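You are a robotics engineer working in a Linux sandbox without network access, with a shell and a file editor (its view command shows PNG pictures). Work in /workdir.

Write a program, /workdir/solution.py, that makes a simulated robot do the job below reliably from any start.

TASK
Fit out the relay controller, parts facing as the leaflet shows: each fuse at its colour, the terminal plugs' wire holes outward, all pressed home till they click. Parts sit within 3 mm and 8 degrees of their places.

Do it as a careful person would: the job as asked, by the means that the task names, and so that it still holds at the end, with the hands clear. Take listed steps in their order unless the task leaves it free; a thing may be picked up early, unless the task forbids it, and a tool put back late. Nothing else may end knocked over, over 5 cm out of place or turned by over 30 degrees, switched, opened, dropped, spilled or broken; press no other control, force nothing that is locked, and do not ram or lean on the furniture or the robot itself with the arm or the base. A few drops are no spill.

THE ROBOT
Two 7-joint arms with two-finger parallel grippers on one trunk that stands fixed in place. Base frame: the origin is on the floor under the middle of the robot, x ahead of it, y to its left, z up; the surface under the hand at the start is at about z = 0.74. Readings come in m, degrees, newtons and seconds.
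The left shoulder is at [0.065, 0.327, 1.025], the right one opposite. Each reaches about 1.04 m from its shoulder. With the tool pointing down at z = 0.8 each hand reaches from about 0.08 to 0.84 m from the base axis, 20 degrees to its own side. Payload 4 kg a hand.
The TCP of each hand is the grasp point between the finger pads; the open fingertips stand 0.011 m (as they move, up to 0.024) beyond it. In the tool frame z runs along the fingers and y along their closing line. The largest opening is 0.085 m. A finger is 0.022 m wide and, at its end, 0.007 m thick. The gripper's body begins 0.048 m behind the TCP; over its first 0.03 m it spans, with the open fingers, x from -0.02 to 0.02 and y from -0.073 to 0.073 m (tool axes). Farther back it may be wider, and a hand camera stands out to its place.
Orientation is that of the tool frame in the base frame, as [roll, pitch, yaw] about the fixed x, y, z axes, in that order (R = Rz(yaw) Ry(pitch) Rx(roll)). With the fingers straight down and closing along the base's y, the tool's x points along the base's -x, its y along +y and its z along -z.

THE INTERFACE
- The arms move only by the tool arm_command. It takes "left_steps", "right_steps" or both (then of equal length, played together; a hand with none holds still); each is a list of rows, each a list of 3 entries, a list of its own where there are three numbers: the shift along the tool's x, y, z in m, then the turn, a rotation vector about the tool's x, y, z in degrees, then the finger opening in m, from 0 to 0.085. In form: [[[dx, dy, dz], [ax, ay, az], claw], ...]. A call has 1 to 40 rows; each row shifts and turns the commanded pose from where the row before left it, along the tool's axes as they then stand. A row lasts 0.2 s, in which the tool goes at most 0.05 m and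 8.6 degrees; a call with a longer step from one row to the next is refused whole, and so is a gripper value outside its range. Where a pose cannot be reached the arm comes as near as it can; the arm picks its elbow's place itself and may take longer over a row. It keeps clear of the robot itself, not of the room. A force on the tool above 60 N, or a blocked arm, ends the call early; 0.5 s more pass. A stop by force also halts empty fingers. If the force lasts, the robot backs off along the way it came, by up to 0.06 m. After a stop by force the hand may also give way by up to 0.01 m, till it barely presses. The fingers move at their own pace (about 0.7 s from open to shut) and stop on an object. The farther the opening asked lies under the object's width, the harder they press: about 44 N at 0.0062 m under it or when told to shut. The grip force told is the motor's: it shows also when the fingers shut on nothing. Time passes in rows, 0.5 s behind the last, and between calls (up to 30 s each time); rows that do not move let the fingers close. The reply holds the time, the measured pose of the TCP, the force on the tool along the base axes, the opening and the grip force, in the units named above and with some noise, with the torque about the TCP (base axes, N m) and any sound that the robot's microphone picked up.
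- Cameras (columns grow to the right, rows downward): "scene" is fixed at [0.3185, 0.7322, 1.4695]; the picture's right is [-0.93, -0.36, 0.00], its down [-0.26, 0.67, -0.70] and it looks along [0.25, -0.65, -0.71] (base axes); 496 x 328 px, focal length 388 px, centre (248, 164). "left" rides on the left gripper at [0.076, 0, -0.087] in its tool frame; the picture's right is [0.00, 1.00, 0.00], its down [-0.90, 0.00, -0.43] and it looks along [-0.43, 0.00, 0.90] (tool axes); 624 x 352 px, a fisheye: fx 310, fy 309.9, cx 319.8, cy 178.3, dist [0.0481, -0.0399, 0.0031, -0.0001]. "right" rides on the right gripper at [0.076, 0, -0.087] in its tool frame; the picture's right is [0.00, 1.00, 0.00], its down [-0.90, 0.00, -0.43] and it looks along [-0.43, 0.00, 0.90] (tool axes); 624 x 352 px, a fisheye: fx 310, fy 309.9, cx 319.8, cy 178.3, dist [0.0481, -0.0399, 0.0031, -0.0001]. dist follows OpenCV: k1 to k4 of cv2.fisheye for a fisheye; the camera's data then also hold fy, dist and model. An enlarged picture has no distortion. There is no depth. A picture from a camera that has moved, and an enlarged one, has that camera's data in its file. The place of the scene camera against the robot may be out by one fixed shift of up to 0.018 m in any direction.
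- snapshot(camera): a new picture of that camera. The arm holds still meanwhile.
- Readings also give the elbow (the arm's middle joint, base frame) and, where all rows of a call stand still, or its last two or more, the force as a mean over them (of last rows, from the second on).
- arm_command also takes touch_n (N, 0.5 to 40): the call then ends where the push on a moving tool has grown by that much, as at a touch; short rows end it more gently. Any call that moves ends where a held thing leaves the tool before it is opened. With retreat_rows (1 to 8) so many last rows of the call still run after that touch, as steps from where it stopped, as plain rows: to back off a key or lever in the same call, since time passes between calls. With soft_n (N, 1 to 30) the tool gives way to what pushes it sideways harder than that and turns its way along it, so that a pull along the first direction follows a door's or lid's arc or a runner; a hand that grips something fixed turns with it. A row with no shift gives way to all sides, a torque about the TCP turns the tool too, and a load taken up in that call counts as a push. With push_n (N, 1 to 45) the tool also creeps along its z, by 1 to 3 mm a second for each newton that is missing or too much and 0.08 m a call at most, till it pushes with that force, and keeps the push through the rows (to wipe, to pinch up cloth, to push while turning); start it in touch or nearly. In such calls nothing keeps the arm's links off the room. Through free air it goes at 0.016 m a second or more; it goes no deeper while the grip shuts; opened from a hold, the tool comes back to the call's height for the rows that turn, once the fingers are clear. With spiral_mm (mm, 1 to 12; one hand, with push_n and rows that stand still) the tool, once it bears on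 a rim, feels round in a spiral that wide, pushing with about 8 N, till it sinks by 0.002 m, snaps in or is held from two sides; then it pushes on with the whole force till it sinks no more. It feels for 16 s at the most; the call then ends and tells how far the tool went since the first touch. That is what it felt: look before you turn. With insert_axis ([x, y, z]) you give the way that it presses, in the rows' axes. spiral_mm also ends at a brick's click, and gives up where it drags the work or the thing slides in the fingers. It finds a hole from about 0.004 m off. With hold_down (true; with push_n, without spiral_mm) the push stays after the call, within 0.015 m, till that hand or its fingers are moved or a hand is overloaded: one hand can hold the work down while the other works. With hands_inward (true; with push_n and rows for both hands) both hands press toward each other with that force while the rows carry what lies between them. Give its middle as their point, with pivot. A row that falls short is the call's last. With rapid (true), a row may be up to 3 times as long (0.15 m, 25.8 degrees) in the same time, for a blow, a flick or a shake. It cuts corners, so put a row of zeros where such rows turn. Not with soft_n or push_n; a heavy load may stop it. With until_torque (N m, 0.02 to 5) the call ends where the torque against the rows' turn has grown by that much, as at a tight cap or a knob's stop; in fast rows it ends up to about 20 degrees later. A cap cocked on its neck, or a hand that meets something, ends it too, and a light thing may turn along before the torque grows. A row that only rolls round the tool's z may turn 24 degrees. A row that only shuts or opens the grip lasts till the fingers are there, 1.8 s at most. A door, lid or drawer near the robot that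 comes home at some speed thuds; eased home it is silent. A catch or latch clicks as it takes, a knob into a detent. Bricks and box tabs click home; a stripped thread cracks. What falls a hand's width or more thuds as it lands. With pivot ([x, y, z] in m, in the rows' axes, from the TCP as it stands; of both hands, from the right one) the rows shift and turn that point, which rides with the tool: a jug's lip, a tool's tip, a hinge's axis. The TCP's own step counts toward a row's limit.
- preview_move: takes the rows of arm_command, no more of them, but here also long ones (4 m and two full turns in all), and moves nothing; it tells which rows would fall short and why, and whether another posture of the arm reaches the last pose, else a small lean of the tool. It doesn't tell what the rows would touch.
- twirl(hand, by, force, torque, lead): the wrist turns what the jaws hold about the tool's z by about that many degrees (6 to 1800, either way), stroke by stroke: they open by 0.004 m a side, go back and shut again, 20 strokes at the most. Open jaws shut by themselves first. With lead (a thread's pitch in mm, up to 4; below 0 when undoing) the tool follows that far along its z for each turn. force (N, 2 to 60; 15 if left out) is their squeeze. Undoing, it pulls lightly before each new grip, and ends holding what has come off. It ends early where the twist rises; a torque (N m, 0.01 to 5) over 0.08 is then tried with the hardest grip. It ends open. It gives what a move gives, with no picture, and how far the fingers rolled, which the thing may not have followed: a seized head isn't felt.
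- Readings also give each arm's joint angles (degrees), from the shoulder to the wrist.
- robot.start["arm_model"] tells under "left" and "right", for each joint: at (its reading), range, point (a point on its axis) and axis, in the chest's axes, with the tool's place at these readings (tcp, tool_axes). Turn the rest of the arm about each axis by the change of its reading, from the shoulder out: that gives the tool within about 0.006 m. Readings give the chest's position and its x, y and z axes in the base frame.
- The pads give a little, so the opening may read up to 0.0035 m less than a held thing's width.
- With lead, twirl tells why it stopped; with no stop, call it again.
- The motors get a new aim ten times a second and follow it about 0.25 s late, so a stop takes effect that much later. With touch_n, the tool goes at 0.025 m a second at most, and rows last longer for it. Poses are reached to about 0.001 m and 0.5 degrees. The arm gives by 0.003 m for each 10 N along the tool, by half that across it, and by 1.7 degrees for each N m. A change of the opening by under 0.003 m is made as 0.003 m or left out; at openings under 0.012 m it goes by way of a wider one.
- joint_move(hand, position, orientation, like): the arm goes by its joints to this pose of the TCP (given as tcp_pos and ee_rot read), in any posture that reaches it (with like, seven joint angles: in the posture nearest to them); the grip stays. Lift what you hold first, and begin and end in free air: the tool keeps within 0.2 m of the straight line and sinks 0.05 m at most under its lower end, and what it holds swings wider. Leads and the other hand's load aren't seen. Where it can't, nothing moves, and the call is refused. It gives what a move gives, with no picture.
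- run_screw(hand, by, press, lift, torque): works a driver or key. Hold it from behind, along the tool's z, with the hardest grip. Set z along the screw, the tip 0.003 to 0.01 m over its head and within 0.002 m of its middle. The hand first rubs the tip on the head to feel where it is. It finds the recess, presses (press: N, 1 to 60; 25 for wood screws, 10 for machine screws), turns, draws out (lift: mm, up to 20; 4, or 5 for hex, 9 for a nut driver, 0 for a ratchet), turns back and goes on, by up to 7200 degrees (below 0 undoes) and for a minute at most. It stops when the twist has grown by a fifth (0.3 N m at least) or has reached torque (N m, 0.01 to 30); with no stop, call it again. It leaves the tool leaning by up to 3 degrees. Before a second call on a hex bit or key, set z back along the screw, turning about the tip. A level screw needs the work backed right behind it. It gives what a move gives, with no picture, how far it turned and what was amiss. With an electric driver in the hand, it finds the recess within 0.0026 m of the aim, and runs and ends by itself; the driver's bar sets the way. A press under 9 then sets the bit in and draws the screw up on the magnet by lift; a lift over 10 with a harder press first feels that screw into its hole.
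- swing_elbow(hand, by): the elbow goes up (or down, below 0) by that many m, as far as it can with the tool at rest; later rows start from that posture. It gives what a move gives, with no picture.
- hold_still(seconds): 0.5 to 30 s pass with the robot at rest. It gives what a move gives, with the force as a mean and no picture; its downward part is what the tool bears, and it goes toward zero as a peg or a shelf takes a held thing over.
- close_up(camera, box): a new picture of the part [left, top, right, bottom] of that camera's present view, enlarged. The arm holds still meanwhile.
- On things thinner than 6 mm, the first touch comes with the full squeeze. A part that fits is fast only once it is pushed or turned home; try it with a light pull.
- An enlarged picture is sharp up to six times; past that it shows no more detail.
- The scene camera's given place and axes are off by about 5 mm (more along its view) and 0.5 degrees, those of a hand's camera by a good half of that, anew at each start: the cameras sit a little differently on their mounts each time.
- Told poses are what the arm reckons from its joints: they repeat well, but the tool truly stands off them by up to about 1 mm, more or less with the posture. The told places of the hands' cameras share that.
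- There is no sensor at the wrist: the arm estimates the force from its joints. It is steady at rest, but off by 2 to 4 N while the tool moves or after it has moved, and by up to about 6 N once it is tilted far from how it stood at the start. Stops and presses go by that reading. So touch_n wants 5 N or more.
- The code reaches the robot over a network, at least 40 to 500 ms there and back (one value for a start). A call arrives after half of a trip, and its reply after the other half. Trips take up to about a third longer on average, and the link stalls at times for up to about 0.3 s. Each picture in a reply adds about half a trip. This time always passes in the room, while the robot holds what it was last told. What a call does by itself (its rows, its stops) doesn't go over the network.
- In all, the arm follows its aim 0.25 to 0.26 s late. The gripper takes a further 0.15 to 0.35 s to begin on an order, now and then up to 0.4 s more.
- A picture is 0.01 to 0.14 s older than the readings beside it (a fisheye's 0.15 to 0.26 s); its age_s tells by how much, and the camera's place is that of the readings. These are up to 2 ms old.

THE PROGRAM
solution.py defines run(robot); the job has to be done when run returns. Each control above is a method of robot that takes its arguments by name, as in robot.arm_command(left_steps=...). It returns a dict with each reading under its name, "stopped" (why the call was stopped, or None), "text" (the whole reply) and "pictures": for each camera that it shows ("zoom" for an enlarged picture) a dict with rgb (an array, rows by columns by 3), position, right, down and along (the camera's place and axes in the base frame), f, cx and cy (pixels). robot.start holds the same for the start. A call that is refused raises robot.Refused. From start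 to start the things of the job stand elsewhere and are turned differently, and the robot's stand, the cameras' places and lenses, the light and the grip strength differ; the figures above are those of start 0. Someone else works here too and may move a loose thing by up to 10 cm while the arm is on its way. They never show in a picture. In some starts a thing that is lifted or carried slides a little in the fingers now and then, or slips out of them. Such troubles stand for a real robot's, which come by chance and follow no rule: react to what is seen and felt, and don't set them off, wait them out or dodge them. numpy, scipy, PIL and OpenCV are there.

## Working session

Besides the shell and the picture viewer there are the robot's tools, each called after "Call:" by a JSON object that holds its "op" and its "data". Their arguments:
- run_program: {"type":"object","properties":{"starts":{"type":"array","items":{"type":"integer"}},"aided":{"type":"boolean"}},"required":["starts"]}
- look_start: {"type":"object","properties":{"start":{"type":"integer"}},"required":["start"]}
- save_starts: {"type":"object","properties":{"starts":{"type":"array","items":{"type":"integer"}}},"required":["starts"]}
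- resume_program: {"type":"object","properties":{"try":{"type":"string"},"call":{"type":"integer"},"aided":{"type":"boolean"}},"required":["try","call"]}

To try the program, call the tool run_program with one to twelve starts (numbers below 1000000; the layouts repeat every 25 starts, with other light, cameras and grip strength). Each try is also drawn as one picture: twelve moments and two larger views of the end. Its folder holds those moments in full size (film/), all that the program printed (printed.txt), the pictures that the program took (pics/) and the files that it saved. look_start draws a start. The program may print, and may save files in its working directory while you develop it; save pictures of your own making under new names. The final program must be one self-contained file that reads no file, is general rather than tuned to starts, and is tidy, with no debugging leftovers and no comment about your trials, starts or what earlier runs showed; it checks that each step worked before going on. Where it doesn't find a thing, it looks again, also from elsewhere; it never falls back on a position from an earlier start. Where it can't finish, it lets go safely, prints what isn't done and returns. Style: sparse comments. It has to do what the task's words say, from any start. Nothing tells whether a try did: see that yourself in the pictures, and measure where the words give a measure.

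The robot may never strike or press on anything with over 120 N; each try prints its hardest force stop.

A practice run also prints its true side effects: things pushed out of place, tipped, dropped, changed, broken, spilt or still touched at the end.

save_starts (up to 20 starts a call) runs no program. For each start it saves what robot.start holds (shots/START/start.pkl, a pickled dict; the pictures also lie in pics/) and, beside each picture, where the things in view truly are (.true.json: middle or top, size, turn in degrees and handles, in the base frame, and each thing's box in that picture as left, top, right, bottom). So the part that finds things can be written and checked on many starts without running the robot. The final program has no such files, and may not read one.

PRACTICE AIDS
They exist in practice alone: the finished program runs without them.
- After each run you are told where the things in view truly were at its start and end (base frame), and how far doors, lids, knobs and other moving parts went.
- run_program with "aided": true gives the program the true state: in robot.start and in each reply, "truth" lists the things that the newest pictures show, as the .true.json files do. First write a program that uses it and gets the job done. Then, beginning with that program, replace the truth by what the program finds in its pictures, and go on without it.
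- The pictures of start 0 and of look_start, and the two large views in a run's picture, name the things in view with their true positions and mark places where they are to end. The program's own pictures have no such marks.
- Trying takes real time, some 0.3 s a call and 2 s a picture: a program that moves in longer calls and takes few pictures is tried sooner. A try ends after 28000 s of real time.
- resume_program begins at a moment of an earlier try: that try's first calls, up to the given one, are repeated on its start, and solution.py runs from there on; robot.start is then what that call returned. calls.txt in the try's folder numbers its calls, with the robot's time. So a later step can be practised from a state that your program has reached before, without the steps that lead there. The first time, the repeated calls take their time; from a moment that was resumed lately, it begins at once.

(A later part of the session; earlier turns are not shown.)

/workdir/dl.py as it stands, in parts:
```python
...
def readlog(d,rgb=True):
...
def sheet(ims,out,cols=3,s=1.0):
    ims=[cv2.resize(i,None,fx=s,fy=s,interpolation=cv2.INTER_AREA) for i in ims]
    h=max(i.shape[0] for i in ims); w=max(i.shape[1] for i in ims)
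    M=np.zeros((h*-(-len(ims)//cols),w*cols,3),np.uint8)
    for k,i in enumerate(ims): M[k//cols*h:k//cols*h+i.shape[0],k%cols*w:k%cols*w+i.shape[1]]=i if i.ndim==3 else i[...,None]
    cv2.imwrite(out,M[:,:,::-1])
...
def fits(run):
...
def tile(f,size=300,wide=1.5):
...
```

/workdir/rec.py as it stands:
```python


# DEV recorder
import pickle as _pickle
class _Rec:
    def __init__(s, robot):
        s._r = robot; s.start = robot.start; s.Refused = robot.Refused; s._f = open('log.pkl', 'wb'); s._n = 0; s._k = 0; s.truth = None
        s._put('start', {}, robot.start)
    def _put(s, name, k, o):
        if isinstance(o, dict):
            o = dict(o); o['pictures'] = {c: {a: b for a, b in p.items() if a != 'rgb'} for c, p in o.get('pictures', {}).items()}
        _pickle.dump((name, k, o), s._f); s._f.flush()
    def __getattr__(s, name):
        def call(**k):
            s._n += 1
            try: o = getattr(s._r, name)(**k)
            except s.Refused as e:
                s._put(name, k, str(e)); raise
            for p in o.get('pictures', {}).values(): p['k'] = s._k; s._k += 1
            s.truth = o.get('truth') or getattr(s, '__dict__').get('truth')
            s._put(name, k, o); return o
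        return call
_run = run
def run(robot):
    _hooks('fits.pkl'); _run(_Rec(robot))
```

```bash
cd /workdir; grep -vE "bear|vias|stiff|heard|search \[\]|held|down|camera|board|found" runs/034_*/trace.txt | awk '/locate/{l=$0;next}{if(l)print l;l="";print}' | cut -c1-125
```

```text
 437.7 yellow fuse -> drag right [ 7.52 -2.74  0.  ] -5.71
 460.6  locate 1.39 0.76 0.05 err [-1.4  0.2  0. ] tilt 88/87 yaw 21/21.0
 473.4  dragged [ 0.15 -0.57 -1.78] [ 2.4 -3.9 -0.2] [-0.2  3.1  7.7]
 478.6  locate 1.62 1.03 7.45 err [-0.9  0.3  0.1] tilt 88/87 yaw 14/14.0
 480.5 yellow fuse -> table 87 right [0.61 0.05 0.76] tilt 88 lean 2>3 w 22 cost 46.0 gentle shallow rough
 494.3  locate 1.56 0.41 1.01 err [-1.   0.9  0.1] tilt 88/87 yaw 14/14.0
 513.7  gripped 13.6 of 22.0 [ 0.59  0.17 -0.54] [ 1.9 -0.2  2.4] 4.3
 515.4 EXC Slipped('the part left the fingers')
 517.0 yellow fuse -> table 87 right [0.61 0.05 0.76] tilt 88 lean 2>3 w 22 cost 46.0 gentle shallow rough
 529.8  locate 1.51 0.49 0.85 err [-1.8  1.2  0.1] tilt 88/87 yaw 2/2.0
 545.7  gripped 18.0 of 18.9 [ 0.82 -0.04 -1.24] [ 0.1 -1.8  4.5] 3.0
 546.9 EXC Slipped('the part left the fingers')
 548.4 yellow fuse -> table 87 right [0.61 0.05 0.76] tilt 88 lean 2>3 w 19 cost 43.0 gentle shallow rough
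 561.0  locate 1.49 0.57 1.13 err [-1.   0.8  0.1] tilt 88/87 yaw 0/1.0
 578.9  gripped 13.9 of 18.9 [0.65 1.91 0.08] [1.6 1.7 2.5] 2.9
 581.5 EXC Slipped('the part left the fingers')
 582.9 yellow fuse -> drag right [6.13 5.14 0.  ] -2.81
 602.2  locate 1.49 0.65 0.07 err [-1.2 -0.3  0.1] tilt 88/87 yaw -0/0.0
 616.5  dragged [-0.   -0.46 -1.83] [3.9 3.  0.4] [ 0.  -2.4  0.9]
 621.5  locate 1.65 6.18 0.98 err [-1.1 -0.5  0.1] tilt 88/87 yaw 179/-1.0
 623.4 yellow fuse -> table 87 right [0.61 0.05 0.76] tilt 88 lean 2>3 w 19 cost 42.4 gentle shallow rough
 639.8  locate 1.56 0.2 0.29 err [-1.8  0.3  0.1] tilt 88/87 yaw -0/-1.0
 658.5  gripped 13.6 of 18.9 [ 0.26 -0.53  0.07] [ 0.1 -1.2  1.8] 1.6
 659.8 EXC Trouble('the fingers did not close on the yellow fuse')
 661.4 yellow fuse -> table 87 right [0.61 0.05 0.76] tilt 88 lean 2>3 w 19 cost 42.4 gentle shallow rough
 682.7  locate 1.56 0.23 0.34 err [ 0.2 -0.1  0.1] tilt 88/87 yaw -1/0.0
 700.3  gripped 12.8 of 18.9 [ 0.32 -0.89  0.47] [0.1 0.1 0.7] 0.4
 701.7 EXC Trouble('the fingers did not close on the yellow fuse')
 719.5 yellow fuse -> table 87 left [0.62 0.04 0.76] tilt 88 lean 2>3 w 19 cost 42.7 gentle shallow rough
 733.0  locate 1.55 0.18 0.07 err [-0.2 -0.3  0.1] tilt 88/87 yaw -2/-2.0
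 751.0  gripped 12.8 of 18.9 [-0.3  -0.44  0.68] [0.3 0.5 1. ] 1.1
 752.4 EXC Trouble('the fingers did not close on the yellow fuse')
 754.0 yellow fuse -> drag left [ 2.08 11.82  0.  ] -4.28
 779.7  locate 1.41 0.23 1.0 err [-0.6 -0.7  0.1] tilt 87/87 yaw 176/-2.0
 794.6  dragged [-0.37 -0.39 -1.51] [ 2.5 14.8  0. ] [-1.8 -1.1  7.4]
 799.8  locate 1.65 3.91 1.64 err [-0.3  0.2  0.1] tilt 88/87 yaw -2/-2.0
 801.6 yellow fuse -> table 87 left [0.62 0.04 0.76] tilt 88 lean 2>3 w 19 cost 42.2 gentle shallow rough
 816.1  locate 1.54 0.26 0.4 err [-0.7  0.8  0.1] tilt 87/87 yaw -2/-2.0
 832.3  gripped 18.0 of 18.9 [ 0.24 -1.87 -1.42] [-1.5 -0.1  5. ] 2.7
 833.6 EXC Slipped('the part left the fingers')
 835.2 yellow fuse -> table 87 left [0.62 0.04 0.76] tilt 87 lean 3>3 w 19 cost 42.3 gentle shallow rough
 847.6  locate 1.54 0.52 0.18 err [-0.8  0.1  0.1] tilt 88/87 yaw 178/-2.0
 863.8  gripped 18.0 of 18.9 [ 0.03 -1.49 -0.54] [-1.1 -1.5  3.8] 3.9
 865.2 EXC Slipped('the part left the fingers')
 866.8 yellow fuse -> table 87 left [0.62 0.04 0.76] tilt 88 lean 2>3 w 19 cost 42.2 gentle shallow rough
 879.4  locate 1.52 0.37 0.05 err [-0.7  0.5  0.1] tilt 88/87 yaw -1/-2.0
 895.3  gripped 17.7 of 18.9 [-0.02 -0.72 -0.52] [ 1.4 -1.4  3.1] 2.8
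 896.5 EXC Slipped('the part left the fingers')
 898.1 yellow fuse -> drag left [1.39 7.88 0.  ] -3.77
 915.5  locate 1.36 0.09 0.24 err [-0.  -0.1  0.1] tilt 88/87 yaw 179/-1.0
 930.1  dragged [-0.97  0.06 -1.36] [-0.1  7.6 -0.3] [ 0.8 -1.2  5.1]
 935.3  locate 1.41 9.57 0.17 err [ 0.1 -0.   0.1] tilt 88/87 yaw -1/-2.0
 937.1 yellow fuse -> table 87 left [0.62 0.04 0.76] tilt 88 lean 2>3 w 19 cost 42.2 gentle shallow rough
 951.9  locate 1.49 0.4 0.04 err [-0.6  0.1  0.1] tilt 88/87 yaw -1/-2.0
 968.0  gripped 18.0 of 18.9 [ 0.35 -1.1  -0.61] [-0.2 -0.4  2.7] 2.6
 969.2 EXC Slipped('the part left the fingers')
 970.8 yellow fuse -> table 87 left [0.62 0.04 0.76] tilt 88 lean 2>3 w 19 cost 42.2 gentle shallow rough
 983.5  locate 1.53 0.33 0.16 err [-1.  -0.5  0.1] tilt 88/87 yaw -1/-1.0
 999.5  gripped 18.0 of 18.9 [-0.03 -0.95 -0.52] [-1.   0.   4.3] 3.5
1000.7 EXC Slipped('the part left the fingers')
1002.3 yellow fuse -> table 87 left [0.61 0.04 0.76] tilt 88 lean 2>3 w 19 cost 42.3 gentle shallow rough
1015.5  locate 1.36 0.65 0.1 err [-0.7 -0.4  0.3] tilt 88/87 yaw -1/-1.0
1031.5  gripped 16.8 of 18.9 [ 0.28 -1.24 -0.67] [-1.  -0.2  4. ] 4.0
1032.8 EXC Slipped('the part left the fingers')
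```

```bash
cd /workdir && python3 - <<'E'
exec(open('/workdir/dl.py').read())
F=[f for f in fits('034_start4') if f['what']=='grasp']
sheet([tile(f,300,2.4) for f in F[:8]],'v/s.png',4)
for f in F[:8]:
    tool=f['new']@f['tips']; print(round(f['t']),(tool[2,3]-0.7526)*1000, end='; ')
E
```

```text
494 1.935055619795567; 530 1.4908454517587044; 561 1.4791169127991166; 640 1.4843744018445681; 683 1.4856318899675314; 733 1.47683509068941; 816 1.4799302192072261; 848 1.4898798943403513; 
```

View /workdir/v/s.png

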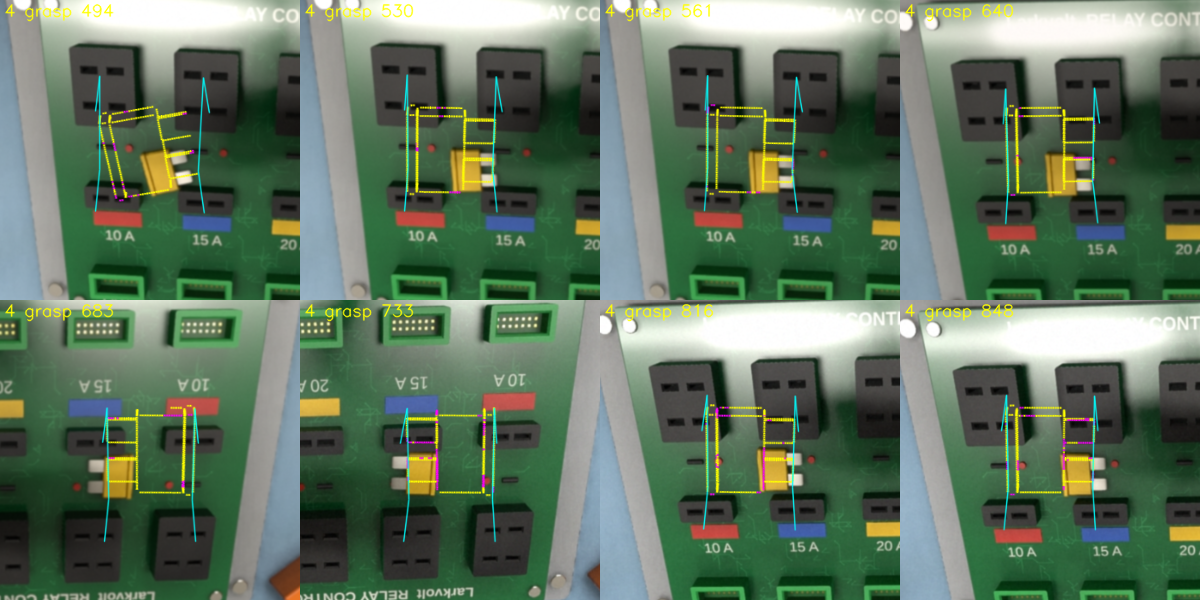

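```bash
cd /workdir && python3 - <<'E'
exec(open('/workdir/dl.py').read())
L=readlog('runs/034_start4',False)
for n,k,o in L:
    if isinstance(o,dict) and 'time' in o and (857<o['time']<867 or 961<o['time']<970):
        st=k.get('left_steps') or []
        print(o['time'],n,len(st),round(st[-1][2]*1000,1) if st else '',np.round(np.array(o['left_tcp_pos'])*1000,1),o['left_force'],o['left_gripper_width'],o['left_finger_force'],str(o['stopped'])[:60])
E
cat x4.py | head -40
```

```text
857.3 arm_command 14 24.3 [617.4  42.5 778.5] [-0.3, -0.5, 0.0] 0.0244 0.0 None
858.6 arm_command 3 24.3 [617.4  42.2 777. ] [-1.4, -0.2, 3.4] 0.0244 0.0 None
860.0 arm_command 3 24.3 [617.3  42.2 776.8] [-0.7, -0.6, 6.9] 0.0244 0.0 None
861.0 arm_command 1 24.3 [617.4  42.2 776.9] [-1.1, -0.4, 3.8] 0.0244 0.1 None
862.4 arm_command 1 19.9 [617.6  40.8 777. ] [-0.6, -2.1, 2.6] 0.0203 0.9 None
863.8 arm_command 1 16.9 [617.7  40.6 778. ] [-1.1, -1.5, 3.8] 0.018 3.9 None
865.2 arm_command 5 16.9 [617.2  42.5 783.9] [0.6, -1.2, -1.3] 0.0165 0.0 stopped in row 4 (left hand): the held thing left the tool; 
866.8 arm_command 4 16.9 [616.7  42.5 865.4] [0.1, 0.4, -1.1] 0.0165 0.1 None
961.4 arm_command 14 24.3 [617.3  38.8 777.9] [-0.1, -0.5, -0.4] 0.0249 0.1 None
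963.0 arm_command 4 24.3 [617.3  38.6 776.9] [-1.5, 0.5, 4.3] 0.0249 0.0 None
964.2 arm_command 2 24.3 [617.3  38.4 776.8] [-0.4, 0.1, 6.0] 0.0249 0.4 None
965.1 arm_command 1 24.3 [617.4  38.8 777. ] [-0.5, 0.2, 2.7] 0.0249 0.0 None
966.5 arm_command 1 19.9 [617.3  38.3 777.1] [-0.2, -0.7, 1.9] 0.02 0.1 None
968.0 arm_command 1 16.9 [617.2  38.  777.9] [-0.2, -0.4, 2.7] 0.018 2.6 None
969.2 arm_command 5 16.9 [617.1  39.2 783.8] [1.1, 0.8, -1.9] 0.0168 0.0 stopped in row 4 (left hand): the held thing left the tool; 
def run(robot):
    link,arm,tr=bare(robot,'left',0.0283); T0=arm.pose
    def show(w,t=False): print(w,((arm.pose[:3,3]-T0[:3,3])/MM).round(1),link.readings['left_force'],round(arm.opening*1000,1),link.readings['left_finger_force'],tr('blue fuse') if t else '')
    arm.line(shifted(T0,-0.008*EZ),step=1.5*MM,touch_n=5); show('touch'); z=arm.pose[2,3]-T0[2,3]
    for up,under in ((0.9,2),(0.9,3),(1.4,2),(0.5,2),(0.5,4),(0.9,6),(1.9,2)):
        arm.line(shifted(T0,(z+up*MM)*EZ),step=2*MM); arm.grip(0.0189-under*MM); arm.play([([0,0,0],[0,0,0])]); show(('grip',up,under))
        P=arm.pose; arm.line(shifted(P,0.02*EZ),step=5*MM); show(' lifted',True)
        if arm.opening<0.017: break
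        arm.line(shifted(P,0.3*MM*EZ),step=4*MM); arm.grip(0.0283); show(' released',True)
```

```bash
cd /workdir && ls && wc -l src/*.py && cat mk.sh xj.sh && ls runs | tail -8
```

```text
__pycache__
a.txt
ab.sh
b.txt
board_fit.pkl
board_fit2.pkl
board_fit3.pkl
board_fit4.pkl
body.py
calib.pkl
cat.py
colours.pkl
dev2.py
devlib.py
dl.py
fin.py
fit_board.py
fit_board2.py
fit_board3.py
fit_board4.py
fit_fing.py
fit_parts.py
fit_racks.py
fitm.py
found_a.pkl
found_b.pkl
furn_a.pkl
furn_b.pkl
gs.py
hooks.py
hs.py
lg.py
lst.py
mk.sh
mont.py
old_vision.py
ortho.py
parts_fit.pkl
pics
pk.py
rec.py
replay.py
runs
sh.py
shots
solution.py
src
src_v1
src_v2
st0.pkl
st0.py
start0
t1.py
t10.py
t11.py
t12.py
t13.py
t14.py
t15.py
t16.py
t17.py
t18.py
t2.py
t20.py
t21.py
t22.py
t23.py
t24.py
t25.py
t26.py
t27.py
t28.py
t29.py
t3.py
t4.py
t5.py
t6.py
t7.py
t8.py
t9.py
t_kin.py
t_kin2.py
t_orth.py
tr.sh
v
x1.py
x10.py
x2.py
x3.py
x4.py
x5.py
x6.py
x7.py
x8.py
x9.py
xb.py
xj.sh
xm.sh
xr.py
   113 src/a_head.py
   105 src/b_kin.py
   145 src/c_shapes.py
   125 src/d_things.py
   151 src/e_pictures.py
    43 src/f_hand.py
   121 src/g_find.py
   283 src/h_parts.py
   236 src/i_plan.py
   272 src/j_arm.py
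   561 src/k_job.py
  2155 total
cd /workdir && cat src/*.py hooks.py rec.py > solution.py && python3 -m py_compile solution.py && wc -l solution.py
cd /workdir && cat src/*.py $1 hooks.py rec.py > solution.py && python3 -m py_compile solution.py
028_start19
029_start19
030_start10
031_start10
032_start2
032_start7
033_start4
034_start4
```

```bash
cd /workdir && cat src/i_plan.py
```

```text
# ---------------------------------------------------------------- planning grips and moves

OFFSETS, DEPTHS = np.arange(-15, 15.1, 1.5) * MM, np.arange(-16, 20.1, 0.5) * MM
SLACKS = (3.2 * MM, 1.2 * MM)
EXTRA_MOVE = 3.0
Way = namedtuple("Way", "R middle width loose lopsided rough weak gentle")
Drag = namedtuple("Drag", "cost arm grip shift")


def opening_for(width, slack):
    return width + 2 * slack + 3 * MM


def room(R, origin, offsets, width, slack, cloud):
    """How far past the origin the fingertips may go, for each offset along the tool's x; with no width they are shut."""
    half = width and opening_for(width, slack) / 2 / MM
    # From and to in x, from and to in |y|, and how far behind the fingertips: pads, bars, knuckles, links, body, camera.
    pieces = MM * np.array([(-11, 11, width / 2 / MM, half + 7.5, 0), (-7.5, 7.5, half, half + 13, 6), (-20, 20, 0, half + 20, 36),
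                            (-22, 22, 0, 75, 45), (-49, 49, 0, 49, 105), (26, 112, 0, 26, 91)])
    x, y, z = ((cloud - origin) @ R).T
    y, limit = np.abs(y), np.full(len(offsets), np.inf)
    for x0, x1, y0, y1, behind in pieces:
        low = origin[2] + np.minimum(R[2, 0] * (offsets + x0), R[2, 0] * (offsets + x1)) - abs(R[2, 1]) * y1
        limit = np.minimum(limit, (low - TABLE) / -R[2, 2] + behind)
        i = np.flatnonzero((y > y0 - slack) & (y < y1 + slack) & (z + behind < 0.03) & (np.abs(x - (x0 + x1) / 2) < (x1 - x0) / 2 + 0.02))
        if len(i):
            within = np.abs(x[i, None] - offsets - (x0 + x1) / 2) < (x1 - x0) / 2 + (slack if behind else 0.7 * slack)
            limit = np.minimum(limit, np.where(within, z[i, None], np.inf).min(0) + behind - 0.5 * MM)
    return limit


def cloud_about(point, solids):
    """Points on the solids that a gripper at that point might meet."""
    pieces = [np.zeros((0, 3))]
    for T, shape in near(solids, point, 0.4):
        for step, reach in ((8 * MM, 0.4), (2 * MM, 0.04)):
            if near([(T, shape)], point, reach):
                p, normals, _ = shape.skin(step if shape is not LEAFLET else 8 * MM)
                p = apply(T, p[normals @ T[2, :3] > -0.5])
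                off = np.linalg.norm((p - point)[:, :2], axis=1)
                pieces.append(p[(off < reach) & (p[:, 2] - TABLE > (off - 0.16) / 4)])
    return np.vstack(pieces)


def pinch(kind, R, handle, give):
    """Closing on that part of the skin: middle, width, and for each offset and depth how loose and how lopsided the hold is."""
    points, normals, _ = kind.shape.skin(MM)
    x, y, z = ((points - kind.shape.middle) @ R / MM).T
    lo, hi = y[handle].min(), y[handle].max()
    across = np.clip((10.8 - np.abs(x - OFFSETS[:, None] / MM)) / 2, 0, 1)
    patches = []
    for side in (handle & (y < lo + give) & (normals @ R[:, 1] < -0.3), handle & (y > hi - give) & (normals @ R[:, 1] > 0.3)):
        along = np.clip((DEPTHS / MM - z[side, None] - 0.2) / 2.5, 0, 1)
        n, mx, mz, square = ((across * m)[:, side] @ along + 1e-6 for m in (1, x, z, x * x + z * z))
        patches.append((n, mx / n, mz / n, np.sqrt(np.maximum(square / n - (mx / n) ** 2 - (mz / n) ** 2, 1e-3))))
    n, px, pz, radius = np.array(patches).transpose(1, 0, 2, 3)
    loose = 10 / n.min(0) + 2 / radius.min(0) + np.hypot(px[0] - px[1], pz[0] - pz[1]) / 3 + np.hypot(px.mean(0), pz.mean(0)) / 25
    in_way = ((y < lo - 0.6) | (y > hi + 0.6)) & (np.abs(x - OFFSETS[:, None] / MM) < 12.5)
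    deepest = np.minimum(np.where(in_way, z, np.inf).min(1) - 1.5, z.min() + 35)
    loose[(loose > 6) | (DEPTHS / MM > deepest[:, None])] = np.inf
    middle = kind.shape.middle + R[:, 1] * (lo + hi) / 2 * MM
    centre = middle / MM + px.mean(0)[..., None] * R[:, 0] + pz.mean(0)[..., None] * R[:, 2]
    return middle, (hi - lo) * MM, loose, np.linalg.norm(centre[..., :2], axis=-1) / radius.min(0) / 2


@cache
def grips(kind):
    """The ways to grip a part; those across its corners or on its blades are rough and only serve to lift it aside."""
    points = kind.shape.skin(MM)[0]
    handles = [np.ones(len(points), bool), *(kind.shape.depth(points, kind.shape.boxes[[i]]) > -1e-5 for i in kind.handles)]
    choices = []
    for axis in kind.closings:
        first = -EX if axis[2] else -EZ
        choices += [(axis, rot(axis, lean) @ first, handle, 1.5 * bool(k) + 6 * kind.slim * axis[2])
                    for k, handle in enumerate(handles) for lean in range(0, 360, 10) if not k or not axis[2] and lean < 10]
        yaws = np.arange(0, 180, 6 if kind.slim and abs(axis[1]) > 0.9 else 22.5)
        choices += [(rot(axis, yaw) @ first, z, handles[0], 8) for yaw in yaws[yaws % 90 > 0] for z in (axis, -axis)]
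    ways = []
    for y, z, handle, penalty in choices:
        R = np.stack([np.cross(y, z), y, z], 1)
        rough, by_ends = penalty > 2, abs(y[0]) > 0.9
        middle, width, loose, lopsided = pinch(kind, R, handle, 3.5 if rough else 0.65)
        weak = kind.slim and by_ends
        lopsided += np.inf if rough or kind.keyed and not by_ends else 1.5 * weak
        loose, lopsided = (loose + penalty).astype(np.float32), lopsided.astype(np.float32)
        manner = rough, weak, kind.slim and abs(y[2]) > 0.3
        ways += [Way(R, middle, width, loose, lopsided, *manner),
                 Way(R * vec(-1, -1, 1), middle, width, loose[::-1], lopsided[::-1], *manner)]
    return ways


def lean_of(R):
    return np.degrees(np.arccos(np.clip(-R[2, 2], -1, 1)))


def tilt_of(T):
    return 180 - lean_of(T)


class Stance:
    """A part at rest in some place, or in its seat, and what each grip costs there."""

    def __init__(self, kind, T, cloud, seat=False):
        self.kind, self.T, self.cloud, self.seat = kind, T, cloud, seat
        self.costs, self.reaches = {}, {}

    def cost(self, way):
        """For each offset and depth; None if that way is out."""
        if way not in self.costs:
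            R, middle, width, loose, lopsided, *_ = grips(self.kind)[way]
            R, cost = self.T[:3, :3] @ R, None
            if lean_of(R) < (52 if self.seat else 72) and abs(R[2, 1]) < (0.1 if self.seat else 0.6):
                spare = [room(R, apply(self.T, middle), OFFSETS, width, s, self.cloud)[:, None] - DEPTHS for s in SLACKS]
                wide, tight = (np.where(s > 0, 0.5 * np.exp(-np.abs(s) / (1.2 * MM)), np.inf) for s in spare)
                cost = np.minimum(wide, tight + (0.3 if self.seat else 0.8)) + (lean_of(R) / (35 if self.seat else 60)) ** 2
                cost = (cost + (loose + lopsided if self.seat else loose / 2)).astype(np.float32)
            self.costs[way] = cost if cost is not None and np.isfinite(cost).any() else None
        return self.costs[way]

    def strain(self, arm, way):
        if (arm, way) not in self.reaches:
            R, middle = grips(self.kind)[way][:2]
            self.reaches[arm, way] = arm.strain(self.T @ pose(R, middle - 0.022 * R[:, 2]))
        return self.reaches[arm, way]


class Move:
    """One hand takes a part from one stance to another; grip is the tool's pose in the part's frame."""

    def __init__(self, cost, arm, way, source, goal):
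        self.cost, self.arm, self.way, self.source, self.goal = cost, arm, way, source, goal
        R, middle, self.width, *_, self.rough, self.weak, self.gentle = grips(source.kind)[way]
        costs = source.cost(way) + goal.cost(way)
        i, k = np.unravel_index(costs.argmin(), costs.shape)
        self.tips = pose(R, middle + R @ vec(OFFSETS[i], 0, DEPTHS[k]))
        self.grip = self.tips @ pose(p=-fingertip(self.width) * EZ)
        self.shallow = apply(inv(self.tips), source.kind.hull)[:, 2].min() > -4 * MM


def best_move(source, goals, arms, surcharge, bound=np.inf):
    """The cheapest move to one of the goals, each a stance with the cost of what must follow; None if there is none."""
    ways = [way for way in range(len(grips(source.kind))) if source.cost(way) is not None]
    ways = [way for way in ways if any(np.isfinite(source.strain(arm, way)) for arm in arms)]
    options = [((source.cost(way) + goal.cost(way)).min() + rest, way, goal)
               for goal, rest in goals if rest < bound for way in ways if goal.cost(way) is not None]
    best = None
    for cost, way, goal in sorted(options, key=lambda option: option[0]):
        if cost >= bound:
            break
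        for arm in arms:
            total = cost + source.strain(arm, way) + surcharge(arm, source.T[:3, :3] @ grips(source.kind)[way].R)
            if total < bound and (total := total + goal.strain(arm, way)) < bound:
                bound, best = total, (arm, way, source, goal)
    return best and Move(bound, *best)


def free_spots(solids, wish, count):
    """Bare places on the table within reach of both hands, near the wished one."""
    spots = grid(np.arange(0.34, 0.53, 0.02), np.arange(-0.3, 0.27, 0.02), [TABLE]).reshape(-1, 3)
    taken = np.vstack([apply(T, shape.skin(8 * MM)[0])[:, :2] for T, shape in solids])
    clear = KDTree(taken).query(spots[:, :2])[0]
    cost = np.where(clear > 0.045, np.linalg.norm(spots - wish, axis=1) - 6 * np.minimum(clear, 0.08), np.inf)
    chosen = []
    while len(chosen) < count and np.isfinite(cost.min()):
        chosen.append(spots[cost.argmin()])
        cost[np.linalg.norm(spots - chosen[-1], axis=1) < 0.12] = np.inf
    return chosen


def table_stances(kind, ups, spots, solids):
    stances = []
    for spot in spots:
        cloud = cloud_about(spot, solids)
        for R in (rot(EZ, yaw) @ toward(up, EZ) for up in ups for yaw in range(0, 360, 30)):
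            low = vec(*(R @ kind.shape.middle)[:2], (kind.hull @ R[2]).min())
            stances.append(Stance(kind, pose(R, spot - low), cloud))
    return stances


def plan(kind, T, home, solids, arms, surcharge):
    """The first move on the cheapest way home, if need be by way of other rests on the table; with no home, just aside."""
    source = Stance(kind, T, cloud_about(apply(T, kind.shape.middle), solids))
    seats = []
    if home is not None:
        cloud = cloud_about(home[:3, 3], solids)
        seats = [(Stance(kind, home @ S, cloud, True), 0) for S in kind.turns[::len(kind.turns) // 12 + 1]]
    best = best_move(source, seats, arms, surcharge)
    if best and best.cost < EXTRA_MOVE + 3 + 1.5 * best.weak:
        return best
    spots = free_spots(solids, vec(0.42, (T[1, 3] + (T if home is None else home)[1, 3]) / 2, TABLE), 2)
    standing = [(s, EXTRA_MOVE + 2.5) for s in table_stances(kind, [] if kind.slim else [EZ], spots, solids)]
    best = best_move(source, standing, arms, surcharge, best.cost if best else np.inf) or best
    if best and best.cost < 2 * EXTRA_MOVE + 7:
        return best
    ups = []
    for up in sorted(kind.rests[1:], key=lambda up: -up @ T[2, :3]):
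        if up[2] > T[2, 2] - 0.3 and not any(apply(S, up) @ other > 0.99 for other in ups for S in kind.turns):
            ups.append(up)
    lying = []
    for stance in table_stances(kind, ups, spots, solids):
        if best_move(source, [(stance, 0)], arms, surcharge):
            onward = best_move(stance, seats + standing, arms, lambda *_: 0)
            lying.append((stance, EXTRA_MOVE + (onward.cost if onward else 30 - 10 * stance.T[2, 2])))
    return best_move(source, lying, arms, surcharge, best.cost if best else np.inf) or best


def best_drag(kind, T, solids, arms, surcharge):
    """How the shut fingertips can bear on a part and draw it into more open ground; None if they cannot."""
    middle, skin = apply(T, kind.shape.middle), apply(T, kind.shape.skin(1.5 * MM)[0])
    cloud = cloud_about(middle, solids)
    cloud = cloud[(cloud[:, 2] > skin[:, 2].min() + 2 * MM) | (np.linalg.norm(cloud - middle, axis=1) < 0.05)]
    walls = KDTree(cloud[cloud[:, 2] > skin[:, 2].min() + 2 * MM, :2])
    shifts = np.array([np.outer(np.arange(7) * 4 * MM, rot(EZ, a)[:, 0]) for a in range(0, 360, 20)])
    clear = walls.query((skin + shifts[:, :, None])[..., :2], distance_upper_bound=0.03)[0]
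    crowding, hits = np.exp(-clear / (8 * MM)).mean(2), (clear < MM).mean(2)
    gains = 30 * (crowding[0, 0] - crowding) + np.sqrt(np.arange(7))
    gains[np.maximum.accumulate(hits, 1) > hits[0, 0] + 0.02] = -np.inf
    best = Drag(np.inf, None, None, None)
    for R in (downward(yaw) for yaw in range(0, 360, 30)):
        arm = min(arms, key=lambda arm: arm.strain(pose(R, middle + 0.022 * EZ)) + surcharge(arm, R))
        effort = arm.strain(pose(R, middle + 0.022 * EZ)) + surcharge(arm, R)
        for aside in np.arange(-12, 13, 2) * MM if np.isfinite(effort) else ():
            origin, touch = middle + aside * R[:, 1], room(R, middle + aside * R[:, 1], OFFSETS, 0, -3 * MM, skin)
            for path, gain in zip(shifts, gains):
                costs = effort + np.hypot(OFFSETS, aside) / (8 * MM)
                for k, shift in enumerate(path):
                    if costs.min() - gain[k:].max() >= best.cost:
                        break
                    costs[room(R, origin + shift, OFFSETS, 0, MM, cloud) < touch + MM] = np.inf
                    i = costs.argmin()
                    if k and costs[i] - gain[k] < best.cost:
                        tool = pose(R, origin + R @ vec(OFFSETS[i], 0, touch[i] - fingertip(0)))
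                        best = Drag(costs[i] - gain[k], arm, inv(T) @ tool, shift)
    return best if best.arm else None
```

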